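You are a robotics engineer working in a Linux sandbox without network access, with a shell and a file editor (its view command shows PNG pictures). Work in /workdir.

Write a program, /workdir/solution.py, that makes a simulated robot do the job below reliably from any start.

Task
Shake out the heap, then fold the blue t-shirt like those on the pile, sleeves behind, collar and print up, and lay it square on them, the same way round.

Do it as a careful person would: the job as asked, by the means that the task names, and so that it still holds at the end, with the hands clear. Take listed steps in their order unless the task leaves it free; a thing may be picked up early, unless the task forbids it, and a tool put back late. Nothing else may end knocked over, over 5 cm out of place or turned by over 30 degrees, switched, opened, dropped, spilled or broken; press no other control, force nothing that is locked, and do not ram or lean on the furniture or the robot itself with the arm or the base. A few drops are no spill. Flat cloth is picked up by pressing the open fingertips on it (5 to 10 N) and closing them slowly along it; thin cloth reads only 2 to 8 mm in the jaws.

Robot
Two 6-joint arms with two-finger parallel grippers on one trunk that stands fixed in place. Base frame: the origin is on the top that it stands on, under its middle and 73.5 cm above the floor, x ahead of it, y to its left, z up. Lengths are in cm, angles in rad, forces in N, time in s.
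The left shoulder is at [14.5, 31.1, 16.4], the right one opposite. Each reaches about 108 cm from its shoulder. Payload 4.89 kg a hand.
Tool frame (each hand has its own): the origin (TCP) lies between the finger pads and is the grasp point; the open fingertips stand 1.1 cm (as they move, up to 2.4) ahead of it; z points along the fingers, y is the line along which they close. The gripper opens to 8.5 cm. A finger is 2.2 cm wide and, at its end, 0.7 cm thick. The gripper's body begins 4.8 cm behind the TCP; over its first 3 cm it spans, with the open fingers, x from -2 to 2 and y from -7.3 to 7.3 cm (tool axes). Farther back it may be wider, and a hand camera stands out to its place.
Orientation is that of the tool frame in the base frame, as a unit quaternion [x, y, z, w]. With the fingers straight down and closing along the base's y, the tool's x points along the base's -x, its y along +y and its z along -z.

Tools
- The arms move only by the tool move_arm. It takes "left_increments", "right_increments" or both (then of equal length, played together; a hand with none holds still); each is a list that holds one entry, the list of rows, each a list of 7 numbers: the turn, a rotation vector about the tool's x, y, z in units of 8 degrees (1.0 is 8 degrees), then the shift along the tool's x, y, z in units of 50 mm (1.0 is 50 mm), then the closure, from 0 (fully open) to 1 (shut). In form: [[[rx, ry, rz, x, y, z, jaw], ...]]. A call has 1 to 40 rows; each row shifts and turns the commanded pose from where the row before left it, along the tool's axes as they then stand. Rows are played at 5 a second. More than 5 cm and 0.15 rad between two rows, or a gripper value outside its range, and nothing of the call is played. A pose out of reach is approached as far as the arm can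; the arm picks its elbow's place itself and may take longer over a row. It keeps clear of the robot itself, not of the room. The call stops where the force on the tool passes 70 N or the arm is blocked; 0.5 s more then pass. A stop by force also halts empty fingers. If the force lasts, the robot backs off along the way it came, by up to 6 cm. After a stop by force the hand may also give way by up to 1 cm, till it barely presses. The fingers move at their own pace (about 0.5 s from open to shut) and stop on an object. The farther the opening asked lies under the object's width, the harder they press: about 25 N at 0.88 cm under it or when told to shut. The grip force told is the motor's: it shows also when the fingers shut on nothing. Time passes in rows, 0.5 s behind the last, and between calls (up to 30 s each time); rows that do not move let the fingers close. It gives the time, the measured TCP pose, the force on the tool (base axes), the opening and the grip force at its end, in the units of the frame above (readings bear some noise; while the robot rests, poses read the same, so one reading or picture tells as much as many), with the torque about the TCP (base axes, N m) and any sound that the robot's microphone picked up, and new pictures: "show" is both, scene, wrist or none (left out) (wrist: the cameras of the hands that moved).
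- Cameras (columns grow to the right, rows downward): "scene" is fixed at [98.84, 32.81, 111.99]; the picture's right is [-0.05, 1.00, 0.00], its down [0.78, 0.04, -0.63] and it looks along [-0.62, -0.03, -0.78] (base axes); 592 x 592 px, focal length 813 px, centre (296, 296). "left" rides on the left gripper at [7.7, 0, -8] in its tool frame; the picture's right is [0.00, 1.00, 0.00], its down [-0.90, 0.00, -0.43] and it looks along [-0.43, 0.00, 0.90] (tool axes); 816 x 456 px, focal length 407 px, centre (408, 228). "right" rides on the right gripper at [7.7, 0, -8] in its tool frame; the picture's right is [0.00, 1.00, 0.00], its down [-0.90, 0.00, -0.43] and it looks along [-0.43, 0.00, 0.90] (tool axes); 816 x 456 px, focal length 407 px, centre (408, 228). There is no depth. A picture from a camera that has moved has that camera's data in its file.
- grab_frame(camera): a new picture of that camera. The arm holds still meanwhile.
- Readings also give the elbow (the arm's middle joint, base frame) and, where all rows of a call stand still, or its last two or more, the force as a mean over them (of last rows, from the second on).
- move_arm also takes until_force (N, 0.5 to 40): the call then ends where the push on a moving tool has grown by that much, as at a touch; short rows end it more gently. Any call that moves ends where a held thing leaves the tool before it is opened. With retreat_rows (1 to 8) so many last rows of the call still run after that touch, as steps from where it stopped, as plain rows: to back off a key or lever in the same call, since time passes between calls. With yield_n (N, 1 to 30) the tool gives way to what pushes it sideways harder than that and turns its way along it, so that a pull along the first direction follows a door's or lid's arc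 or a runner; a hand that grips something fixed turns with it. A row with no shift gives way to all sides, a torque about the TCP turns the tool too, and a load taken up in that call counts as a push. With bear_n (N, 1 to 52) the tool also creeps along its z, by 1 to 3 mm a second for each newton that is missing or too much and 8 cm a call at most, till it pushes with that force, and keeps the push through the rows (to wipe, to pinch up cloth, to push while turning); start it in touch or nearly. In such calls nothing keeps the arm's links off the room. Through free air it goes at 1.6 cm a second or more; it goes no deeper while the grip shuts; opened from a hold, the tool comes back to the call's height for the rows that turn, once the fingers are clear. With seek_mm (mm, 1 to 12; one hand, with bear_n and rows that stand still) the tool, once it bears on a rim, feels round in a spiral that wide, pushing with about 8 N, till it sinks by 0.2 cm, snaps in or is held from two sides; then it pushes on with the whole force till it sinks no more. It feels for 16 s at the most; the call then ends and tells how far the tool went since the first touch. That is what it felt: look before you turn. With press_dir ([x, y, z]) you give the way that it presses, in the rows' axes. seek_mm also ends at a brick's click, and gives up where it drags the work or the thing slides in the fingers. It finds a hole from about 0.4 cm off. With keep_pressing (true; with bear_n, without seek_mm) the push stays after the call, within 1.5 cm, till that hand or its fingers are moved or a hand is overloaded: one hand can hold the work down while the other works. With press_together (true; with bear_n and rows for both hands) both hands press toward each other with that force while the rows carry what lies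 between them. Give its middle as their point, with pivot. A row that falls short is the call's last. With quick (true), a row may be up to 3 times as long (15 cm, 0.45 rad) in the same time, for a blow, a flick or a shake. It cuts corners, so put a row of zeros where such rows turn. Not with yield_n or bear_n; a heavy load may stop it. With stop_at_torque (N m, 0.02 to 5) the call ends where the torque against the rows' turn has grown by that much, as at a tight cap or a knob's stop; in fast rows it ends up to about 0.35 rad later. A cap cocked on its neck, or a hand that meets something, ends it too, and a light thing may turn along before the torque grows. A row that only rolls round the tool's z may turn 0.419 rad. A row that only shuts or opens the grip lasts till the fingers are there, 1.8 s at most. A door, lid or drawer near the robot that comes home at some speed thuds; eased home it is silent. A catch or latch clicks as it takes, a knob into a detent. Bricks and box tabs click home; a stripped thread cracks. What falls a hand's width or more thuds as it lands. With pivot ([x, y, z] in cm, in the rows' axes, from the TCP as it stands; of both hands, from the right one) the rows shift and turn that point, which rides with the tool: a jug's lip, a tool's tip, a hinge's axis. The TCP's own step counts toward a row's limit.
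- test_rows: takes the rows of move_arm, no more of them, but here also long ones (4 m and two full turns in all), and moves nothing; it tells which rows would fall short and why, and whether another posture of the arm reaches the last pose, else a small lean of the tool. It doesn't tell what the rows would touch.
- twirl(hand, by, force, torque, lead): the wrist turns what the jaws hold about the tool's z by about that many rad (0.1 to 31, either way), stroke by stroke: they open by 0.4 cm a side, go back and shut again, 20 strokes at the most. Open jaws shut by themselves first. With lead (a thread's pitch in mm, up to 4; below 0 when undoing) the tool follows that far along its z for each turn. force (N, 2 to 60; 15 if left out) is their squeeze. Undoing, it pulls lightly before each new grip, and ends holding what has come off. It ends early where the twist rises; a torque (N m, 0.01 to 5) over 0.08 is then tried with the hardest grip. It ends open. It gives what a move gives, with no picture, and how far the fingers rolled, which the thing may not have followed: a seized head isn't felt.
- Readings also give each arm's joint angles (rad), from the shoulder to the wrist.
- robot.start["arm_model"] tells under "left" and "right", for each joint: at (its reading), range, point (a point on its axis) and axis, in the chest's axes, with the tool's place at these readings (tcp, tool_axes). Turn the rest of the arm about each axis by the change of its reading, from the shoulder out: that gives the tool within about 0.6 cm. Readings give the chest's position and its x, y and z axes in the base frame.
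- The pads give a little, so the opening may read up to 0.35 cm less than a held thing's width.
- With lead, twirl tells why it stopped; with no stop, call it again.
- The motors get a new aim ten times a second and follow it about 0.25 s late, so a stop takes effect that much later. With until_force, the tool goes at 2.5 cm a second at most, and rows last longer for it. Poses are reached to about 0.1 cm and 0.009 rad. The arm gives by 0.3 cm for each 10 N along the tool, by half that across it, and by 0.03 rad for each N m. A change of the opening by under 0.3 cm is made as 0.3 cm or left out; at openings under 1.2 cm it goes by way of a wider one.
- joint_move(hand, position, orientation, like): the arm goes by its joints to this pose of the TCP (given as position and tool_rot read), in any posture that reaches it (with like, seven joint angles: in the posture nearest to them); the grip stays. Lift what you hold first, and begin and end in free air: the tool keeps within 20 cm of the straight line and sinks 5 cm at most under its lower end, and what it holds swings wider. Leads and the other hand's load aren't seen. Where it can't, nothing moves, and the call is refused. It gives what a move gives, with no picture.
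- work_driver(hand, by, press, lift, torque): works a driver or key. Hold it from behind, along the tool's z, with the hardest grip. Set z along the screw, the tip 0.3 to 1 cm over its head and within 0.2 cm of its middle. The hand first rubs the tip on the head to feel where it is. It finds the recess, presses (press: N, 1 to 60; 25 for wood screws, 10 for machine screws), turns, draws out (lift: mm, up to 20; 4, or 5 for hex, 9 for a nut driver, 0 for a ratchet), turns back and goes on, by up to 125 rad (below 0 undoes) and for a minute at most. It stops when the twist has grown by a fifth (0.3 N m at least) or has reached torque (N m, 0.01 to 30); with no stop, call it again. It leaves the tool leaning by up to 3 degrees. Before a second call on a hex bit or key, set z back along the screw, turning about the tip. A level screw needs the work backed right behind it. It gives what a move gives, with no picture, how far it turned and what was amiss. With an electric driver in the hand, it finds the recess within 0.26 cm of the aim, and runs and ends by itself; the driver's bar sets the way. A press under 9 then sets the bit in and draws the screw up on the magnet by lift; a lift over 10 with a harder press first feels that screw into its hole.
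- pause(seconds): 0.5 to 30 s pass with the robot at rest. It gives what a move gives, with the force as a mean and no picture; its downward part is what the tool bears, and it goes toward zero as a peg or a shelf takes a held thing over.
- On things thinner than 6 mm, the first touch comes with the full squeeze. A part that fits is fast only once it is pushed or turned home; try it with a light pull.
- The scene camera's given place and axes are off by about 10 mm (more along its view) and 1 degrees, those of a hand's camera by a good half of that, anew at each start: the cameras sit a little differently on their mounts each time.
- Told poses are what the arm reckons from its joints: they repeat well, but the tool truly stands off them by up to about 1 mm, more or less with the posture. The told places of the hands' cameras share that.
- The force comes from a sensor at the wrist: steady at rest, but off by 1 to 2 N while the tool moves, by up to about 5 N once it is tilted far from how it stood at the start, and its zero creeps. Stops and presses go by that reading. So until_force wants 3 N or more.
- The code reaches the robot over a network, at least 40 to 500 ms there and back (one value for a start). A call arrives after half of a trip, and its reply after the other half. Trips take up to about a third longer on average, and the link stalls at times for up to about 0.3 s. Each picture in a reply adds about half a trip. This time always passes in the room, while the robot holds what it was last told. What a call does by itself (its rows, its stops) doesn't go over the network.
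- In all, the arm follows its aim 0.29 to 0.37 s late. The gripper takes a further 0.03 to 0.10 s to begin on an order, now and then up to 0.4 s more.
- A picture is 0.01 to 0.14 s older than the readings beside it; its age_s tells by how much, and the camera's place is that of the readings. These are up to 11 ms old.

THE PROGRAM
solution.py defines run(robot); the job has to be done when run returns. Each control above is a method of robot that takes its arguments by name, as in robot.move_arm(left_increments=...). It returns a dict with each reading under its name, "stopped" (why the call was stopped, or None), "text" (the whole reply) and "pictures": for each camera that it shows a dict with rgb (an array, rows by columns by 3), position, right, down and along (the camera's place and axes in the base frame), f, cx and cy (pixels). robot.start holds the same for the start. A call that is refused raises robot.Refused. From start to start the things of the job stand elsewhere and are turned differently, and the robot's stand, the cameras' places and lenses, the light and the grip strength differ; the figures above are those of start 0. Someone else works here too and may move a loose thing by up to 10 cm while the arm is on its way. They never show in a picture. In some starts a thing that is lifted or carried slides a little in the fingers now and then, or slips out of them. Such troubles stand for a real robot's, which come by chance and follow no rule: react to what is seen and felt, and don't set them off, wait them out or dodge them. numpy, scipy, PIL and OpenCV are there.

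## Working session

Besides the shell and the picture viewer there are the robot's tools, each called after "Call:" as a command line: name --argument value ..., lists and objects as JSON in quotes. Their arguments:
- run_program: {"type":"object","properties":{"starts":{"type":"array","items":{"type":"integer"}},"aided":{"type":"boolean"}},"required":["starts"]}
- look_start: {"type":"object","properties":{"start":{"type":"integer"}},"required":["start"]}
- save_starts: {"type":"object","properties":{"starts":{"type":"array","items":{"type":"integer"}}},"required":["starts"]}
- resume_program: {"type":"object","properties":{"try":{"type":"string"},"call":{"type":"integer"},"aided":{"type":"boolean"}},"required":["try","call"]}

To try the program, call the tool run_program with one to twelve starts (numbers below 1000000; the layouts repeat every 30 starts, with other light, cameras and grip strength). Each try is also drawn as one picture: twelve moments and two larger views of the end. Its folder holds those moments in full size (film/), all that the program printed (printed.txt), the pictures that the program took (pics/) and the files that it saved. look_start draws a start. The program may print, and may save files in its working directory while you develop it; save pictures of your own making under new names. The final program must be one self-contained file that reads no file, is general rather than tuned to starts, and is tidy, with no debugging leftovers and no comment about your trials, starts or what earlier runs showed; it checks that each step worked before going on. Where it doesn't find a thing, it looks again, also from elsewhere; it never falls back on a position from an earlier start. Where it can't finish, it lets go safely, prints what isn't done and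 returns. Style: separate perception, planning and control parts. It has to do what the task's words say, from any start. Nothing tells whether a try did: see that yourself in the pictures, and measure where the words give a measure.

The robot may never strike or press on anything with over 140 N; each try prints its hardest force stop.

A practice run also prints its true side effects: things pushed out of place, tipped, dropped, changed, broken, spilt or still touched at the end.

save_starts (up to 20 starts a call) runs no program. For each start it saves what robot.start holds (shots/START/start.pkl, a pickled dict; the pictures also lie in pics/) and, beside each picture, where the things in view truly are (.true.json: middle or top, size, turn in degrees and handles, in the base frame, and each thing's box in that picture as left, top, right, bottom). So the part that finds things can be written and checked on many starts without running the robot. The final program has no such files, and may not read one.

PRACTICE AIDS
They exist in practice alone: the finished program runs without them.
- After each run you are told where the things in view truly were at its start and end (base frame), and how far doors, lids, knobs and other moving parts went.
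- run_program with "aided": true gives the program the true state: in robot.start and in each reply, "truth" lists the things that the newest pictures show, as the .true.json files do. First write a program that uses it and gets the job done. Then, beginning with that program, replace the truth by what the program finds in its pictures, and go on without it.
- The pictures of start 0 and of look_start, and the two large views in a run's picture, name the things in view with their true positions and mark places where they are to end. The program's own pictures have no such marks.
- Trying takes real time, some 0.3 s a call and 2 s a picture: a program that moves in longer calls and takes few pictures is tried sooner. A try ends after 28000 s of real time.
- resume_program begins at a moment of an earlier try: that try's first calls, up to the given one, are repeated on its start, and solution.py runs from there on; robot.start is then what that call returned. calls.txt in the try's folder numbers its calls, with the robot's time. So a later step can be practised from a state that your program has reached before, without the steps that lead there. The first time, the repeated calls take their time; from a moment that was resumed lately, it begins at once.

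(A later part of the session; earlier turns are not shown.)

```bash
cd /workdir && cat dev/p0*.py dev/p1_see.py
```

```text
"""Shake out a heaped t-shirt, fold it like those on the pile and lay it on them.

Lengths are in cm and angles in rad, in the robot's base frame.
"""
from contextlib import suppress
from dataclasses import dataclass, replace
from itertools import combinations, permutations, product

import cv2
import numpy as np
from scipy import ndimage
from scipy.optimize import least_squares, minimize
from scipy.spatial.transform import Rotation

HANDS = ("left", "right")
DEG = np.pi / 180
UP = np.array([0.0, 0.0, 1.0])


class Setback(Exception):
    """A step did not work; the job may still be done another way."""


class NoWay(Setback):
    """The arms cannot get there."""


def unit(v):
    v = np.asarray(v, float)
    return v / (np.linalg.norm(v, axis=-1, keepdims=True) + 1e-12)


def wrap(angle):
    return (angle + np.pi) % (2 * np.pi) - np.pi


def heading(v):
    return float(np.arctan2(v[1], v[0]))


def direction(angle):
    return np.array([np.cos(angle), np.sin(angle)])


def across(v):
    """The flat vector v turned a quarter to the left."""
    return np.array([-v[1], v[0]])


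def at(xy, z):
    return np.array([xy[0], xy[1], z], float)


def other(hand):
    return "left" if hand == "right" else "right"


# ======================================================================================
# Perception
# ======================================================================================

CAMERA_PLACE = np.array([7.7, 0.0, -8.0])                                           # in the tool frame
CAMERA_AXES = np.array([[0, 1, 0], [-0.9027, 0, -0.4302], [-0.4302, 0, 0.9027]]).T  # right, down, along
OPEN_FINGERTIPS = np.array([[1.4, -3.8, 1.1], [1.4, 3.8, 1.1]])                     # their corners, with a margin
MOUNT_SPREAD = np.array([0.6, 0.6, 0.6, 0.012, 0.012, 0.012])                       # of a camera's place and axes
HEM, SHIRT_LENGTH = 32.0, 45.0       # of the shirt when it lies flat
PRINT_RISE = 0.8                     # how much nearer to the collar end its print lies than the pile's
SMOOTH_HEIGHT = 3.3                  # how high it stands on the pile at most, when folded and smooth
BACK_LIMIT = -24.0                   # the arms stay in front of this
SCALE = 5                            # cells of a top view in a cm
CORNER = np.array([-4.0, -72.0])     # where its first cell lies
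CELLS = np.stack(np.mgrid[:76 * SCALE, :156 * SCALE], -1) / SCALE + CORNER


@dataclass
class Room:
    """The table's front edge and the walls behind and left of the robot."""
    front: float
    left: float
    back: float


class Picture:
    """A picture with its camera; mount is the error of the camera's told place and axes."""

    def __init__(self, data, mount=np.zeros(6)):
        self.data = data
        axes = np.column_stack([data["right"], data["down"], data["along"]])
        self.place = np.asarray(data["position"], float) + axes @ mount[:3]
        self.axes = axes @ Rotation.from_rotvec(mount[3:]).as_matrix()
        self.f, self.centre = data["f"], np.array([data["cx"], data["cy"]]) - 0.5
        fingertips = (OPEN_FINGERTIPS - CAMERA_PLACE) @ CAMERA_AXES - mount[:3]
        self.fingertips = self.f * fingertips[:, :2] / fingertips[:, 2:] + self.centre

    def pixels(self, points):
        local = (points - self.place) @ self.axes
        return self.f * local[..., :2] / np.maximum(local[..., 2:], 1e-3) + self.centre

    def on_level(self, pixels, z):
        """Where the rays through these pixels meet the level z."""
        flat = (np.asarray(pixels, float) - self.centre) / self.f
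        rays = np.concatenate([flat, np.ones_like(flat[..., :1])], -1) @ self.axes.T
        return (self.place + rays * (z - self.place[2]) / rays[..., 2:])[..., :2]

    def redrawn(self, points):
        """The picture's colours at a grid of points in space, and which of them it shows."""
        rgb = np.asarray(self.data["rgb"], np.float32)
        pixels = self.pixels(points).astype(np.float32)
        shown = (pixels > 1).all(-1) & (pixels < np.array(rgb.shape[1::-1]) - 2).all(-1)
        return cv2.remap(cv2.GaussianBlur(rgb, (0, 0), 0.6), pixels, None, cv2.INTER_LINEAR), shown


def blueness(rgb):
    """High on the shirts, low on wood and print, and much the same in light and shade."""
    return np.log((2 * rgb[..., 2] + 16) / (rgb[..., 0] + rgb[..., 1] + 16))


def disc(radius):
    size = 2 * int(round(radius * SCALE)) + 1
    return cv2.getStructuringElement(cv2.MORPH_ELLIPSE, (size, size))


def opened(mask, radius):
    return cv2.morphologyEx(mask.astype(np.uint8), cv2.MORPH_OPEN, disc(radius)) > 0


def grown(mask, radius):
    return cv2.dilate(mask.astype(np.uint8), disc(radius)) > 0


def pieces(mask, least):
    """The connected parts of a mask with at least that area, the largest first."""
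    labels = ndimage.label(mask)[0]
    areas = np.bincount(labels.ravel())[1:] / SCALE ** 2
    return [labels == k + 1 for k in np.argsort(-areas) if areas[k] >= least]


def sample(field, points):
    """A top view's values at these places."""
    cells = np.moveaxis((np.asarray(points, float) - CORNER) * SCALE, -1, 0)
    return ndimage.map_coordinates(field, cells.reshape(2, -1), order=1, mode="nearest").reshape(cells.shape[1:])


class TopView:
    """A hand's picture redrawn as a top view of the level z; blue is 0 on the table and 1 on cloth."""

    def __init__(self, picture, z):
        points = np.dstack([CELLS, np.full(CELLS.shape[:2], z)])
        self.picture, self.z = picture, z
        self.rgb, shown = picture.redrawn(points)
        columns, rows = np.moveaxis(picture.pixels(points), -1, 0)
        (left, tips), (right, _) = picture.fingertips
        self.shown = shown & ((rows < tips) | ((columns > left) & (columns < right)))
        for base, height in product(BASES.values(), np.linspace(0, SHOULDER_Z + 6, 4)):
            reach = 7.5 if height < SHOULDER_Z / 2 else 9 + SIDESTEP
            around = self.on_level(height) - base
            self.shown &= (np.linalg.norm(around, axis=-1) > reach) | (around[..., 0] > 9)
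        blue = cv2.GaussianBlur(blueness(self.rgb), (0, 0), 0.8)
        values = blue[self.shown & (CELLS[..., 0] > 10) & (CELLS[..., 0] < 50)]
        table, most = np.percentile(values, [20, 98])
        self.contrast = np.median(values[values > table + 0.8 * (most - table)]) - table
        self.blue = (blue - table) / max(self.contrast, 0.4)

    def on_level(self, z):
        """Where the ray to each cell passes the level z."""
        eye = self.picture.place
        return eye[:2] + (CELLS - eye[:2]) * (eye[2] - z) / (eye[2] - self.z)

    def cloth(self):
        """The cells that show cloth, with the print filled in."""
        sure = opened(self.shown & (self.blue > 0.8), 0.4)
        return ndimage.binary_fill_holes(sure | (grown(sure, 0.2) & (self.blue > 0.5)))

    def marks(self, mask):
        """The patches of print within a mask of cloth: the place, strength of colour and area of each."""
        inside = cv2.erode(mask.astype(np.uint8), disc(0.6)) > 0
        if not inside.any():
            return np.zeros((0, 4))
        lack = np.where(inside, np.median(self.blue[inside]) - self.blue, 0)
        marks = []
        for patch in pieces(lack > 0.2, 0.7):
            weights = lack[patch] - 0.2
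            if patch.sum() < 12 * SCALE ** 2 and weights.max() > 0.1:
                marks.append([*np.average(CELLS[patch], 0, weights), lack[patch].max(), patch.sum() / SCALE ** 2])
        return np.array(marks).reshape(-1, 4)


class Blob:
    """A piece of cloth as it shows from above."""

    def __init__(self, mask):
        self.mask, self.points = mask, CELLS[mask]
        self.area, self.centre = mask.sum() / SCALE ** 2, self.points.mean(0)
        inside, outside = (cv2.distanceTransform(m.astype(np.uint8), cv2.DIST_L2, 5) for m in (mask, ~mask))
        self.depth = (inside - outside - np.where(mask, 0.5, -0.5)) / SCALE       # how far inside the outline

    def nearest(self, point, margin):
        """The nearest place that lies that far inside."""
        points = CELLS[self.depth >= min(margin, self.depth.max())]
        return points[np.argmin(np.linalg.norm(points - point, axis=1))]

    def edge(self, start, way):
        """Where a line from start leaves the cloth."""
        line = start + np.arange(0, 70, 0.1)[:, None] * way
        return line[np.argmax(sample(self.depth, line) < 0)]


@dataclass
class Frame:
    """A place and heading on the table; its first axis runs down a shirt, from the collar on."""
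    origin: np.ndarray
    angle: float

    @property
    def axes(self):
        return np.array([direction(self.angle), across(direction(self.angle))])

    def outer(self, local):
        return self.origin + np.asarray(local, float) @ self.axes

    def inner(self, points):
        return (np.asarray(points, float) - self.origin) @ self.axes.T


@dataclass
class Match:
    """A known print as found among marks: its frame, the pairs (known, found) and their mean misfit."""
    frame: Frame
    pairs: np.ndarray
    misfit: float


def match_print(known, marks):
    """The best way to lay the known print on the marks, or None."""
    if len(marks) < 4:
        return None
    a, b = known[:, 0] + 1j * known[:, 1], marks[:, 0] + 1j * marks[:, 1]
    i, j, k, m = np.array([(*p, *q) for p in combinations(range(len(a)), 2) for q in permutations(range(len(b)), 2)]).T
    alike = np.abs(np.abs(a[j] - a[i]) - np.abs(b[m] - b[k])) < 1.2
    if not alike.any():
        return None
    i, j, k, m = i[alike], j[alike], k[alike], m[alike]
    turns = np.exp(1j * np.angle((b[m] - b[k]) / (a[j] - a[i])))
    laid = turns[:, None] * (a - (a[i] + a[j])[:, None] / 2) + (b[k] + b[m])[:, None] / 2
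    gaps = np.abs(laid[..., None] - b)
    costs = np.minimum(gaps ** 2 / 2 + (3 * np.log(known[:, 2:3] / marks[:, 2])) ** 2, 1.5).min(-1).sum(-1)
    gaps = gaps[np.argmin(costs)]
    pairs = np.array([(n, row.argmin()) for n, row in enumerate(gaps) if row.min() < 1.4])
    if len(pairs) < 4:
        return None
    a, b = a[pairs[:, 0]], b[pairs[:, 1]]
    turn = np.exp(1j * np.angle(((b - b.mean()) * (a - a.mean()).conj()).sum()))
    origin = b.mean() - turn * a.mean()
    return Match(Frame(np.array([origin.real, origin.imag]), float(np.angle(turn))), pairs,
                 float(np.abs(turn * a + origin - b).mean()))


@dataclass
class Pile:
    """The folded shirts: their middle and heading, half their length and width, their top, and their print."""
    frame: Frame
    half: np.ndarray
    top: float
    marks: np.ndarray

    def covers(self, points, margin):
        return (np.abs(self.frame.inner(points)) < self.half + margin).all(-1)


def printed_cloth(view):
    """The piece of cloth in view that shows the most print, and the print's marks."""
    found = [(mask, view.marks(mask)) for mask in pieces(view.cloth(), 100)]
    return max(found, key=lambda piece: len(piece[1]), default=(None, []))


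def find_pile(view):
    """The pile as a box round a printed piece of cloth; the print lies off its middle, away from the collar."""
    mask, marks = printed_cloth(view)
    if len(marks) < 6:
        return None
    points = CELLS[opened(mask, 1.0)]
    angle = heading(marks[:, :2].mean(0) - points.mean(0))
    frames = [Frame(points.mean(0), angle + turn) for turn in np.arange(-45, 45, 0.5) * DEG]
    frame = min(frames, key=lambda f: np.ptp(np.percentile(f.inner(points[::3]), [1, 99], axis=0), axis=0).prod())
    places = marks[:, 0] + 1j * marks[:, 1]
    steps = (places[:, None] - places)[np.triu_indices(len(places), 1)]
    steps = steps[np.abs(steps) < 1.3 * np.abs(steps).min()]
    askew = wrap(np.angle((steps ** 4).sum()) - 4 * frame.angle) / 4          # the print's rows run square to the shirt
    frame = Frame(frame.origin, frame.angle + (askew if abs(askew) < 5 * DEG else 0))
    low, high = np.percentile(frame.inner(points), [0.05, 99.95], axis=0)
    frame = Frame(frame.outer((low + high) / 2), frame.angle)
    return Pile(frame, (high - low) / 2, view.z, np.column_stack([frame.inner(marks[:, :2]), marks[:, 2:]]))


def calibrate(pictures, pile):
    """The mount error that makes views of the pile's print agree, the print's height and what misfit is left."""
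    sightings = []
    for data in pictures:
        view = TopView(Picture(data), pile.top)
        marks = printed_cloth(view)[1]
        match = match_print(pile.marks, marks)
        if match is not None and len(match.pairs) >= 6:
            found = np.array([at(mark, view.z) for mark in marks[match.pairs[:, 1]]])
            sightings.append((data, match.pairs[:, 0], view.picture.pixels(found)))
    if len(sightings) < 3:
        return None

    def errors(guess):
        mount, top, places = guess[:6], guess[6], guess[7:].reshape(-1, 2)
        misses = [(Picture(data, mount).on_level(pixels, top) - places[which]).ravel()
                  for data, which, pixels in sightings]
        return np.concatenate([*misses, 0.06 * mount / MOUNT_SPREAD])

    fit = least_squares(errors, np.concatenate([np.zeros(6), [pile.top], pile.frame.outer(pile.marks[:, :2]).ravel()]))
    return fit.x[:6], float(fit.x[6]), float(np.sqrt(np.mean(fit.fun[:-6] ** 2)))


def find_room(view):
    """The table's wood gives way to the floor's redder wood in front, and to the pale wall on the left."""
    xs, ys, band = CELLS[:, 0, 0], CELLS[0, :, 1], 2 * SCALE
    redness = np.log((view.rgb[..., 0] + 8) / (view.rgb[..., 1] + 8))
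    wood = view.shown & (view.blue < 0.25)
    steps = np.zeros(len(xs))
    for row in np.flatnonzero((xs > 40) & (xs < xs[-band - 1])):
        columns = wood[row - band:row + band].all(0)
        if columns.sum() > 10 * SCALE:
            steps[row] = np.median(redness[row:row + band, columns].mean(0) - redness[row - band:row, columns].mean(0))
    strip = (xs > 20) & (xs < 40)
    table = wood[strip].mean(0) > 0.3
    if np.abs(steps).max() < 0.03 or not table.any():
        return None
    return Room(float(xs[np.argmax(np.abs(steps))]), float(ys[table].max()), BACK_LIMIT)


class Shirt(Blob):
    """The shirt as it lies on the table; frame is where its print puts the pile's outline, if it shows in full."""

    def __init__(self, view, mask, pile, room):
        super().__init__(mask)
        self.view, self.marks = view, view.marks(mask)
        match = match_print(pile.marks, self.marks)
        whole = match is not None and len(match.pairs) >= len(pile.marks) - 1 and match.misfit < 0.45
        self.frame = match.frame if whole else None
        overhang = grown(mask & (CELLS[..., 0] > room.front - 0.4), 3.5)
        self.cut = grown(mask, 0.6) & ~view.shown & (CELLS[..., 0] < room.front)
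        self.grippable = (self.depth >= 1.0) & (CELLS[..., 0] < room.front - 1.5) & ~overhang

    def tips(self):
        """The places for a pinch that stand out farthest, all the way round."""
        points = CELLS[self.grippable]
        if not len(points):
            return points
        return points[np.unique(np.argmax(points @ direction(np.arange(0, 360, 10) * DEG), axis=0))]

    def reach(self, down, side, way):
        """How far the cloth goes in the print's frame, along one of its axes from the given place."""
        return float(self.frame.inner(self.edge(self.frame.outer([down, side]), way @ self.frame.axes)) @ np.abs(way))


def find_shirt(view, pile, room):
    """The largest piece of cloth beside the pile, or None."""
    mask = view.cloth() & (CELLS[..., 0] > 6) & (CELLS[..., 0] < room.front + 6) & (CELLS[..., 1] < room.left)
    for height in (0, pile.top / 2, pile.top):
        mask &= ~pile.covers(view.on_level(height), 1.2)
    found = pieces(opened(mask, 0.4), 60)
    return Shirt(view, found[0], pile, room) if found else None


def dark_lines(view, mask, fine, wide):
    """How much darker each cell is than the cloth around it; fine and wide are the two scales compared."""
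    weight = mask.astype(np.float32)
    light = np.log(view.rgb[..., 2] + 8) * weight
    near, around = (cv2.GaussianBlur(light, (0, 0), s * SCALE) / (cv2.GaussianBlur(weight, (0, 0), s * SCALE) + 1e-4)
                    for s in (fine, wide))
    return (around - near) * weight


def find_hem(shirt, room, by_shape=True, laid=None):
    """The ends of a straight edge as long as the hem, or None.

    The hem is known by the line of stitches along it, by ending where its corners were just laid or, with
    by_shape, as a square end far from the print. A corner that is folded away is told where it belongs.
    """
    lines = dark_lines(shirt.view, shirt.depth > 0.3, 0.14, 0.5)
    grain = 1.5 * np.median(np.abs(lines[shirt.depth > 1]))
    contour = max(cv2.findContours(shirt.mask.astype(np.uint8), cv2.RETR_EXTERNAL, cv2.CHAIN_APPROX_NONE)[0], key=len)
    corners = cv2.approxPolyDP(contour, 0.7 * SCALE, True)[:, 0, ::-1] / SCALE + CORNER
    best, best_score = None, 0.0
    for a, b in permutations(corners[corners[:, 0] < room.front - 0.8], 2):
        length, along = np.linalg.norm(b - a), unit(b - a)
        if not 0.6 * HEM < length < 1.1 * HEM:
            continue
        inward = across(along)
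        grid = (a + np.arange(1.5, length - 1.5, 0.2)[:, None, None] * along
                + np.arange(-3.5, 3.5, 0.1)[:, None] * inward)
        covered = sample(shirt.depth, grid) > 0
        if covered[:, 0].any() or not covered[:, -1].all():
            continue
        edge = ndimage.gaussian_filter1d(grid[np.arange(len(grid)), covered.argmax(1)], 5, axis=0, mode="nearest")
        band = ndimage.uniform_filter1d(sample(lines, edge[:, None] + np.arange(0.8, 2.8, 0.1)[:, None] * inward), 10, 0)
        stitched = np.mean(band.max(1) > 2.5 * grain)
        widths = np.array([[(shirt.edge((a + b) / 2 + depth * inward, way) - corner) @ way
                            for corner, way in ((a, -along), (b, along))] for depth in (4, 8, 12, 16)])
        trunk = abs(length + widths[2].sum() - HEM) < 3 and np.abs(widths[3] - widths[2]).max() < 1.5
        whole = length > 0.75 * HEM
        square = whole and np.abs(widths[:3]).max() < 3.2 and np.all((shirt.marks[:, :2] - a) @ inward > 15)
        known = whole and laid is not None and np.linalg.norm(np.array([a, b])[:, None] - laid, axis=-1).min(0).max() < 5
        if known or (stitched > 0.7 and (trunk or length > 0.82 * HEM)) or (square and by_shape):
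            bulge = np.abs((edge - a) @ inward).mean()
            score = length * (2 + stitched + square + 2 * known) - 2 * np.abs(widths[:3]).sum() - 10 * bulge
            missing = np.where(trunk & (widths[2] > 3.2), widths[2], 0)
            if score > best_score:
                best, best_score = (a - missing[0] * along, b + missing[1] * along), score
    return best


DOWN, SIDEWAYS = np.array([1.0, 0.0]), np.array([0.0, 1.0])       # in a shirt's frame


def creases(view, mask, frame, pile):
    """The area of creases and of loose edges on the chest, between the collar and the lower fold."""
    local = frame.inner(CELLS)
    plain = cv2.erode(mask.astype(np.uint8), disc(0.6)) > 0
    printed = (np.abs(local - pile.marks[:, :2].mean(0)) < np.ptp(pile.marks[:, :2], axis=0) / 2 + 2.5).all(-1)
    plain &= ~grown(printed & (view.blue < np.median(view.blue[plain]) - 0.13), 0.4)
    chest = (np.abs(local - [3.0, 0]) < pile.half - [4.2, 0.8]).all(-1)
    return sum(piece.sum() for piece in pieces(chest & (dark_lines(view, plain, 0.25, 1.0) > 0.08), 0.5)) / SCALE ** 2


def chest_is_smooth(shirt, pile):
    """Whether the print and the collar show, and neither sleeve has fallen across the chest."""
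    if shirt.frame is None or creases(shirt.view, shirt.mask, shirt.frame, pile) > 4:
        return False
    tops = np.array([shirt.reach(0, share * pile.half[1], -DOWN) for share in (-1, -0.5, 0, 0.5, 1)]) + pile.half[0]
    arms = [sign * shirt.reach(0, 0, sign * SIDEWAYS) for sign in (1, -1)]
    return bool(tops.min() > -2.0 and tops[1:4].max() < 2.7 and tops.max() < 4.2 and min(arms) > HEM / 2 - 2.5)


def lies_flat(shirt, pile):
    """Whether the shirt lies open and face up, with its sides where they belong."""
    if not chest_is_smooth(shirt, pile):
        return False
    sides = np.array([[sign * shirt.reach(pile.half[0] + down, 0, sign * SIDEWAYS) for sign in (1, -1)]
                      for down in (0.5, 3, 5.5)])
    return bool(np.abs(sides - HEM / 2).max() < 1.8)


def lies_halved(shirt, pile):
    """Whether the shirt lies face up with a straight fold where the pile's shirts have theirs."""
    if not chest_is_smooth(shirt, pile):
        return False
    fold = np.array([shirt.reach(0, share * pile.half[1], DOWN) for share in (-1.4, -1, 0, 1, 1.4)]) - pile.half[0]
    under = min(shirt.reach(0, sign * 1.6 * pile.half[1], -DOWN) for sign in (1, -1)) + pile.half[0]
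    return bool(fold.min() > -1.2 and fold.max() < 2.6 and np.ptp(fold) < 2.2 and under > -1.5)


def weave(picture, points):
    """The fine pattern of the cloth as the picture shows it at a grid of points, evened out in strength."""
    light = np.log(picture.redrawn(points)[0].sum(-1) + 20)
    pattern = cv2.GaussianBlur(light, (0, 0), 0.8) - cv2.GaussianBlur(light, (0, 0), 4)
    return pattern / np.sqrt(cv2.GaussianBlur(pattern ** 2, (0, 0), 4) + 1e-5)


class Relief:
    """How high the shirt stands over the pile: at each place, the level on which its pictures agree best."""

    def __init__(self, pictures, pile):
        places = np.stack(np.meshgrid(*(np.arange(-half, half, 0.1) for half in pile.half), indexing="ij"), -1)
        points, levels, agreement = pile.frame.outer(places), np.arange(-1.5, 7, 0.25), []
        for level in levels:
            grid = np.dstack([points, np.full(points.shape[:2], pile.top + level)])
            weaves = [weave(picture, grid) for picture in pictures]
            agreement.append(cv2.GaussianBlur(sum(a * b for a, b in combinations(weaves, 2)), (0, 0), 5))
        heights = ndimage.median_filter(levels[np.argmax(agreement, 0)][::2, ::2], 9)
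        inside = (np.abs(places[::2, ::2]) < pile.half - 2.1).all(-1)
        self.places, self.heights = places[::2, ::2][inside], heights[inside]

    def bumps(self):
        """The tops of the parts that stand up, the highest first."""
        left, bumps = self.heights > SMOOTH_HEIGHT, []
        while left.sum() > SCALE ** 2 and len(bumps) < 3:
            bumps.append(self.places[left][np.argmax(self.heights[left])])
            left &= (np.abs(self.places - bumps[-1]) > [8, 5]).any(-1)
        return bumps


def fault_on_pile(view, relief, pile):
    """What is wrong with the shirt that was laid on the pile, or None."""
    mask = max(pieces(opened(view.cloth(), 0.4), 100), key=lambda piece: pile.covers(CELLS[piece], 0).sum(), default=None)
    if mask is None:
        return "it does not show"
    if not pile.covers(CELLS[opened(mask, 0.8)], 2.2).all():
        return "it sticks out"
    if (relief.heights < 0.8).sum() > 3 * SCALE ** 2:
        return "it leaves part of the pile bare"
    if (relief.heights > SMOOTH_HEIGHT + 1).sum() > SCALE ** 2:
        return "it bulges"
    marks = view.marks(mask)
    match = match_print(pile.marks, marks)
    if match is None or len(match.pairs) < len(pile.marks):
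        return "its print does not show in full"
    shift = pile.frame.inner(match.frame.origin) + [PRINT_RISE, 0]
    if np.abs(shift).max() > 1.6 or abs(wrap(match.frame.angle - pile.frame.angle)) > 6 * DEG:
        return "it lies askew"
    sizes = marks[match.pairs[:, 1], 3] / pile.marks[match.pairs[:, 0], 3]
    if match.misfit > 0.35 or sizes.min() < 0.6 * np.median(sizes) or creases(view, mask, match.frame, pile) > 2.5:
        return "it is creased"
    return None


def shows_print(picture, left, right):
    """Whether the print of a shirt that hangs by its hem from these two points faces this camera."""
    sideways, down = np.meshgrid(np.arange(-11, 11, 0.25), np.arange(16, 41, 0.25))
    rgb, shown = picture.redrawn((left + right) / 2 + sideways[..., None] * unit(left - right) - down[..., None] * UP)
    if not shown.any():
        return False
    blue = cv2.GaussianBlur(blueness(rgb), (0, 0), 1)
    plain = shown & (blue > np.percentile(blue[shown], 75) - 0.15)
    spots = ndimage.binary_fill_holes(plain) & ~plain
    return len(pieces(spots & (blue < np.percentile(blue[shown], 75) - 0.25), 0.2)) >= 3
```

```bash
cd /workdir && cat dev/p2_arm.py
```

```text
# ======================================================================================
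# Planning: arm poses and paths
# ======================================================================================

FINGERTIP = 2.3                      # from the TCP to the ends of the shut fingers
FULL_OPENING = 8.5
FINGERS_DOWN = Rotation.from_quat([0, 1, 0, 0])
BASES = {"left": np.array([6.0, 42.0]), "right": np.array([6.0, -42.0])}
SHOULDER_Z, UPPER_ARM, FOREARM, SIDESTEP, WRIST, HAND = 16.4, 42.5, 39.2, 13.4, 10.0, 24.2
JOINT_LOW = np.array([-2.85, -1.55, 0.30, -1.05, 0.30, -2.95])
JOINT_HIGH = np.array([2.85, 1.85, 2.78, 4.65, 2.85, 2.95])
BALL_RADII = np.array([7, 6, 6.3, 6.6, 6.6, 5, 5, 5, 6.6, 6.6, 6.6, 4.2, 4.2, 4.2,
                       4.7, 4.7, 4.7, 4.7, 4.7, 4.3, 3.2, 3.2, 2.6, 1.8])
INNER_BALLS, SHOULDER_BALLS, LINK_BALLS, HAND_BALLS = slice(0, 9), slice(0, 8), slice(5, 19), slice(17, 24)
MAST = np.array([[4.0 - 0.2 * z, 0.0, z] for z in range(4, 100, 8)])
HOVER = 13.0                         # fingertips pass over cloth and pile at this height
APPROACH = 4.0                       # and come down on a pinch slowly from this one
BRISK = dict(step=8.0, turn=0.30)    # the longest rows for empty hands,
CAREFUL = dict(step=4.6, turn=0.14)  # for hands that carry cloth,
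GENTLE = dict(step=2.0, turn=0.10)   # where nothing may swing or bump,
CREEPING = dict(step=0.5, turn=0.10)  # and where a touch ends the move
DRAPE = 3.0                          # how far cloth hangs out beyond fingers that lean, for each rad
FRAMES = 6                           # checked poses on each leg of a route
LEANS = np.array([(a, b) for a in range(-80, 81, 10) for b in range(-80, 81, 10) if np.hypot(a, b) < 82]) * DEG


@dataclass
class Grip:
    """Where and how to pinch."""
    point: np.ndarray
    yaw: float
    slack: float                     # how far the hand's yaw may be off
    opening: float = 3.0


@dataclass
class Station:
    """A place of the line between the hands: its middle, height and heading, and a lean to wish for."""
    middle: np.ndarray
    z: float
    angle: float = np.pi / 2
    lean: tuple = (0, 0)


@dataclass
class Pose:
    """Where the fingertips are, how the hand is turned and leaned, and its opening."""
    point: np.ndarray
    yaw: float                       # the jaws close along direction(yaw + 90 degrees)
    lean: np.ndarray                 # flat vector: the way the fingers point, times the angle
    opening: float
    free: bool = False               # whether the planner may choose another lean

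    def rotation(self):
        tilt = Rotation.from_rotvec([self.lean[1], -self.lean[0], 0])
        return tilt * Rotation.from_rotvec([0, 0, self.yaw]) * FINGERS_DOWN

    def tcp(self):
        return self.point - self.rotation().apply([0, 0, FINGERTIP])

    def shifted(self, shift, free=False):
        return replace(self, point=self.point + shift, free=free)

    @staticmethod
    def of_tool(hand, tcp, rotation, opening=None):
        fingers = rotation.apply(UP)
        lean = unit(fingers[:2]) * np.arccos(np.clip(-fingers[2], -1, 1))
        upright = Rotation.from_rotvec([-lean[1], lean[0], 0]) * rotation
        point = tcp + FINGERTIP * fingers
        yaw = heading(-upright.apply([1, 0, 0]))
        middle = neutral_yaw(hand, tcp - HAND * fingers)
        return Pose(point, middle + wrap(yaw - middle), lean, opening)


def neutral_yaw(hand, point):
    """The yaw that leaves the last joint in the middle of its range."""
    out = point[:2] - BASES[hand]
    offset = np.arcsin(min(1.0, SIDESTEP / np.linalg.norm(out)))
    return heading(out) + (offset if hand == "left" else -offset)


def postures(hand, poses):
    """Joint angles for these poses (elbow up), and balls that cover the arm in each."""
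    mirror = np.array([1, 1 if hand == "right" else -1, 1.0])
    leans, yaws = np.array([p.lean for p in poses]), np.array([p.yaw for p in poses])
    tilts = Rotation.from_rotvec(np.column_stack([leans[:, 1], -leans[:, 0], 0 * yaws])).as_matrix()
    axes = tilts @ Rotation.from_rotvec(yaws[:, None] * UP).as_matrix() @ FINGERS_DOWN.as_matrix()
    x, y, z = (axes[:, :, k] * mirror for k in range(3))
    root = at(BASES["right"], SHOULDER_Z)
    tcp = np.array([p.point for p in poses]) * mirror - FINGERTIP * z - root
    wrist = tcp - HAND * z
    radius = np.hypot(wrist[:, 0], wrist[:, 1])
    pan = np.arctan2(wrist[:, 1], wrist[:, 0]) - np.arcsin(np.minimum(1, SIDESTEP / radius))
    out = np.column_stack([np.cos(pan), np.sin(pan), 0 * pan])
    side = np.cross(UP, out)
    link = unit(np.cross(z, side))
    end = wrist - WRIST * link
    ahead = (end * out).sum(1)
    cosine = (ahead ** 2 + end[:, 2] ** 2 - UPPER_ARM ** 2 - FOREARM ** 2) / (2 * UPPER_ARM * FOREARM)
    bend = np.arccos(np.clip(cosine, -1, 1))
    lift = np.arctan2(ahead, end[:, 2]) - np.arctan2(FOREARM * np.sin(bend), UPPER_ARM + FOREARM * np.cos(bend))
    joints = np.column_stack([
        np.where(radius > SIDESTEP + 3, pan, np.inf), lift, bend,
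        lift + bend - np.arctan2(-link[:, 2], (link * out).sum(1)),
        np.arccos(np.clip((z * side).sum(1), -1, 1)),
        np.arctan2((np.cross(x, link) * z).sum(1), -(link * x).sum(1))])
    elbow = UPPER_ARM * (np.sin(lift)[:, None] * out + np.cos(lift)[:, None] * UP)
    fore = end - SIDESTEP * side
    zero = 0 * side
    balls = [zero - 13 * UP, zero - 6 * UP, zero, 10 * side, 15.5 * side]
    balls += [SIDESTEP * side + k * elbow for k in (0.25, 0.5, 0.75)]
    balls += [elbow + k * side for k in (15.5, 8, -1)]
    balls += [elbow + k * (fore - elbow) for k in (0.25, 0.5, 0.75)]
    balls += [fore - side, fore + 6 * side, end, wrist - z, wrist + 6 * z, tcp - 12 * z,
              tcp - 6 * z + 3.5 * y, tcp - 6 * z - 3.5 * y, tcp + 8.3 * x - 9 * z, tcp - z]
    return joints, (np.stack(balls, 1) + root) * mirror


def gap_between(balls, radii, others, other_radii):
    squares = (balls ** 2).sum(-1)[..., None] + (others ** 2).sum(-1)[..., None, :] - 2 * balls @ others.swapaxes(-1, -2)
    return (np.sqrt(np.abs(squares)) - radii[:, None] - other_radii).min(axis=(1, 2))


class Planner:
    """Finds hand poses and paths that keep the arms off the walls and each other."""

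    def __init__(self, room):
        self.room = room

    def gaps(self, hand, poses, partner=None):
        """The room (cm) that the arm has in each pose: to its joints' ends, the walls, the table and the robot."""
        joints, balls = postures(hand, poses)
        moving = balls[:, 3:]
        gaps = [np.minimum(joints - JOINT_LOW, JOINT_HIGH - joints).min(1) * 20,
                (moving[..., 0] - BALL_RADII[3:]).min(1) - self.room.back,
                self.room.left - (moving[..., 1] + BALL_RADII[3:]).max(1),
                (balls[:, LINK_BALLS, 2] - BALL_RADII[LINK_BALLS]).min(1) - 8,
                (balls[:, 19:23, 2] - BALL_RADII[19:23]).min(1) + 1,
                gap_between(balls[:, HAND_BALLS], BALL_RADII[HAND_BALLS],
                            balls[:, INNER_BALLS], BALL_RADII[INNER_BALLS]) - 0.5,
                gap_between(moving, BALL_RADII[3:], MAST, np.full(len(MAST), 5.0))]
        if partner is not None:
            gaps.append(gap_between(balls, BALL_RADII, postures(other(hand), partner)[1], BALL_RADII) - 1.5)
        return np.array(gaps)

    def clearance(self, hand, poses, partner=None):
        return self.gaps(hand, poses, partner).min(0)

    def best_of(self, hand, options, costs, partner=None, rises=(0,)):
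        """The cheapest pose that is clear, also when the hands rise by that much, and what it costs."""
        room = np.min([self.clearance(hand, [pose.shifted(UP * rise) for pose in options],
                                      partner and [partner.shifted(UP * rise)]) for rise in rises], axis=0)
        costs = np.where(room > 0.3, costs + 0.12 * np.clip(4 - room, 0, 4) ** 2, np.inf)
        best = int(np.argmin(costs))
        if not np.isfinite(costs[best]):
            raise NoWay(f"the {hand} hand cannot reach {np.round(options[0].point)}")
        return options[best], float(costs[best])

    def is_clear(self, paths, now):
        """Whether the paths keep all gaps open, or at least no tighter than they are now."""
        for hand, path in paths.items():
            partner = paths.get(other(hand), [now[other(hand)]])
            least = np.minimum(-0.7, self.gaps(hand, [now[hand]], [now[other(hand)]]) - 0.5)
            if (self.gaps(hand, path, partner) < least).any():
                return False
        return True

    def discomfort(self, hand, poses, partners, cloths):
        """What it costs that the arm has little room, or that its shoulder brushes hanging cloth."""
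        room = self.clearance(hand, poses, partners)
        costs = 0.05 * np.clip(4 - room, 0, 30) ** 2 + 3 * np.clip(0.5 - room, 0, 30)
        if cloths:
            shoulders = postures(hand, poses)[1][:, SHOULDER_BALLS]
            costs += 0.1 * np.clip(1 - gap_between(shoulders, BALL_RADII[SHOULDER_BALLS], np.array(cloths), 0), 0, None)
        return costs

    def leaned(self, hand, frames, partners, cloths):
        """The frames with their free leans chosen for a smooth path that is clear and near the wishes."""
        if self.discomfort(hand, frames, partners, cloths)[1:].max() < 0.1:
            return frames
        choices = [frame.lean + LEANS[np.linalg.norm(frame.lean + LEANS, axis=1) < 82 * DEG] if frame.free
                   else frame.lean[None] for frame in frames]
        totals, came_from = np.zeros(1), []
        for k in range(1, len(frames)):
            options = [replace(frames[k], lean=lean) for lean in choices[k]]
            costs = self.discomfort(hand, options, partners and partners[k:k + 1], cloths and cloths[k:k + 1])
            costs += 0.5 * np.linalg.norm(choices[k] - frames[k].lean, axis=1)
            steps = totals[:, None] + 6 * ((choices[k - 1][:, None] - choices[k]) ** 2).sum(-1)
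            came_from.append(steps.argmin(0))
            totals = steps.min(0) + costs
        picks = [int(totals.argmin())]
        for links in came_from[::-1]:
            picks.insert(0, links[picks[0]])
        return [replace(frame, lean=leans[k]) for frame, leans, k in zip(frames, choices, picks)]

    def route(self, now, stops, step, turn, swing=False, hanging=False, drape=None):
        """Rows of poses through a list of goals: straight, or swung round the arms' bases.

        With drape, a flat direction, hands that have to lean that way stay back so that their cloth hangs in place.
        """
        moving = [h for h in HANDS if any(h in stop for stop in stops)]
        wishes = {h: [now[h]] for h in HANDS}
        for stop in stops:
            for hand, frames in wishes.items():
                start, goal = frames[-1], stop.get(hand, frames[-1])
                frames += [replace(blend(hand, start, goal, k / FRAMES, swing), free=True) for k in range(1, FRAMES)]
                frames.append(goal)
        cloths = hanging and [np.array([(a.point + k * (b.point - a.point)) * [1, 1, height]
                                        for k in np.linspace(0, 1, 8) for height in np.linspace(0, 1, 7)])
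                              for a, b in zip(*wishes.values())]
        for order in (moving[::-1], moving)[:len(moving)]:
            frames = {h: wishes[h] for h in HANDS if h not in moving}
            for hand in (*order, *order)[:2 * len(order) - 1]:
                frames[hand] = self.leaned(hand, wishes[hand], frames.get(other(hand)), cloths)
            if drape is not None:
                leans = np.mean([[(pose.lean - wish.lean) @ drape for pose, wish in zip(frames[h], wishes[h])]
                                 for h in HANDS], axis=0)
                frames = {h: [pose.shifted(at(-DRAPE * lean * drape, 0)) for pose, lean in zip(frames[h], leans)]
                          for h in HANDS}
            legs = [paced({h: frames[h][k:k + FRAMES + 1] for h in moving}, step, turn)
                    for k in range(0, FRAMES * len(stops), FRAMES)]
            paths = {h: [pose for leg in legs for pose in leg[h]] for h in moving}
            if self.is_clear(paths, now):
                return paths
        raise NoWay("no clear path")

    def travel(self, now, goals):
        """A route that takes empty hands up, across and down to their goals, together or in turn."""
        raised, over = ({h: p[h].shifted(UP * (HOVER - p[h].point[2]), free=True) if p[h].point[2] < HOVER else p[h]
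                         for h in goals} for p in (now, goals))
        plans = [[over]] + [[{h: over[h]} for h in order if h in goals] for order in (HANDS, HANDS[::-1])]
        plans += [[{h: resting_pose(h, now[h].opening) for h in goals}, over]]
        for plan in plans:
            stops = [raised] if any(now[h].point[2] < HOVER - 1 for h in goals) else []
            stops += plan + ([goals] if any(g.point[2] < HOVER for g in goals.values()) else [])
            try:
                return self.route(now, stops, swing=True, **BRISK)
            except NoWay:
                continue
        raise NoWay("no clear way for the hands")

    def pinch_pose(self, hand, grip, flip, partner=None):
        """A pose with both fingertips level on the grip's point, and what it costs."""
        options, costs = [], []
        middle = neutral_yaw(hand, grip.point)
        for off in np.arange(-6, 7) * 15 * DEG:
            if abs(off) <= grip.slack + 1e-6:
                yaw = middle + wrap(grip.yaw + flip - middle) + off
                for lean in np.arange(-40, 41, 10) * DEG:
                    options.append(Pose(grip.point, yaw, lean * direction(yaw), grip.opening))
                    costs.append(2.5 * abs(off) + 1.5 * abs(lean) + 0.2 * abs(yaw - middle))
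        return self.best_of(hand, options, np.array(costs), partner, (0, APPROACH))

    def pinch_poses(self, grips):
        """The ways in which one or both hands can take these grips, each with its cost."""
        ways = []
        for flips in product((0, np.pi), repeat=len(grips)):
            found = []
            for order in permutations(zip(grips, flips)):
                poses, total = {}, 0.0
                try:
                    for hand, flip in order:
                        poses[hand], cost = self.pinch_pose(hand, grips[hand], flip, poses.get(other(hand)))
                        total += cost
                except NoWay:
                    continue
                found.append((total, poses))
            ways += sorted(found, key=lambda way: way[0])[:1]
        return ways

    def viewpoint(self, eye, target, yaw, partner):
        """A pose of the left hand that looks at target from eye, or from as near to it as it reaches."""
        eye, shares = np.asarray(eye, float), np.linspace(0, 1, 21)
        within_reach = np.array([eye[0], 25.0, 0.7 * eye[2]])
        options = [camera_pose("left", eye + share * (within_reach - eye), target, yaw) for share in shares]
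        return self.best_of("left", options, 5 * shares, partner)[0]


def resting_pose(hand, opening=FULL_OPENING):
    """High over the table in front of the hand's own base."""
    return Pose(np.array([44.0, 32.0 if hand == "left" else -32.0, 38.0]), 0.0, np.zeros(2), opening)


def above(poses, height=APPROACH):
    return {hand: pose.shifted(UP * height) for hand, pose in poses.items()}


def blend(hand, a, b, share, swing=False):
    """The pose that share of the way from a to b."""
    point = a.point + share * (b.point - a.point)
    if swing:
        start, end = a.point[:2] - BASES[hand], b.point[:2] - BASES[hand]
        radius = np.linalg.norm(start) * (1 - share) + np.linalg.norm(end) * share
        point = at(BASES[hand] + radius * direction(heading(start) + share * wrap(heading(end) - heading(start))),
                   point[2])
    return Pose(point, a.yaw + share * (b.yaw - a.yaw), a.lean + share * (b.lean - a.lean), b.opening)


def through(poses, stations, span=None):
    """Goals that take the cloth, held by both hands in these poses, through the stations."""
    line = (poses["left"].point - poses["right"].point)[:2]
    half = (span or np.linalg.norm(line)) / 2
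    middle, angle, stops = (poses["left"].point + poses["right"].point) / 2, heading(line), []
    for station in stations:
        turn, shift = wrap(station.angle - angle), at(station.middle, station.z) - middle
        count = 1 + int(abs(turn) / (50 * DEG))
        for _ in range(count):
            middle, angle = middle + shift / count, angle + turn / count
            stops.append({h: Pose(middle + at(sign * half * direction(angle), 0), poses[h].yaw + angle - heading(line),
                                  np.array(station.lean, float), 0.0, True) for h, sign in zip(HANDS, (1, -1))})
    return stops


def paced(frames, step, turn):
    """Even rows along the frames of each hand, none longer than step or turning more than turn."""
    lengths = np.max([[max(np.linalg.norm(b.tcp() - a.tcp()) / step,
                           (a.rotation().inv() * b.rotation()).magnitude() / turn, 1e-6)
                       for a, b in zip(poses, poses[1:])] for poses in frames.values()], axis=0)
    marks = np.append(0, np.cumsum(lengths))
    places = np.interp(np.linspace(0, marks[-1], int(np.ceil(marks[-1])) + 1)[1:], marks, np.arange(len(marks)))
    places = [(min(int(place), len(lengths) - 1), place) for place in places]
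    return {h: [blend(h, poses[k], poses[k + 1], place - k) for k, place in places] for h, poses in frames.items()}


def camera_pose(hand, eye, target, yaw):
    """The pose that puts the hand's camera at eye, looking at target."""
    along = unit(np.asarray(target, float) - eye)
    right = unit(np.cross(along, at(-direction(yaw), 0)))
    axes = np.column_stack([right, np.cross(along, right), along]) @ CAMERA_AXES.T
    rotation = Rotation.from_matrix(axes)
    return Pose.of_tool(hand, np.asarray(eye, float) - rotation.apply(CAMERA_PLACE), rotation, FULL_OPENING)
```

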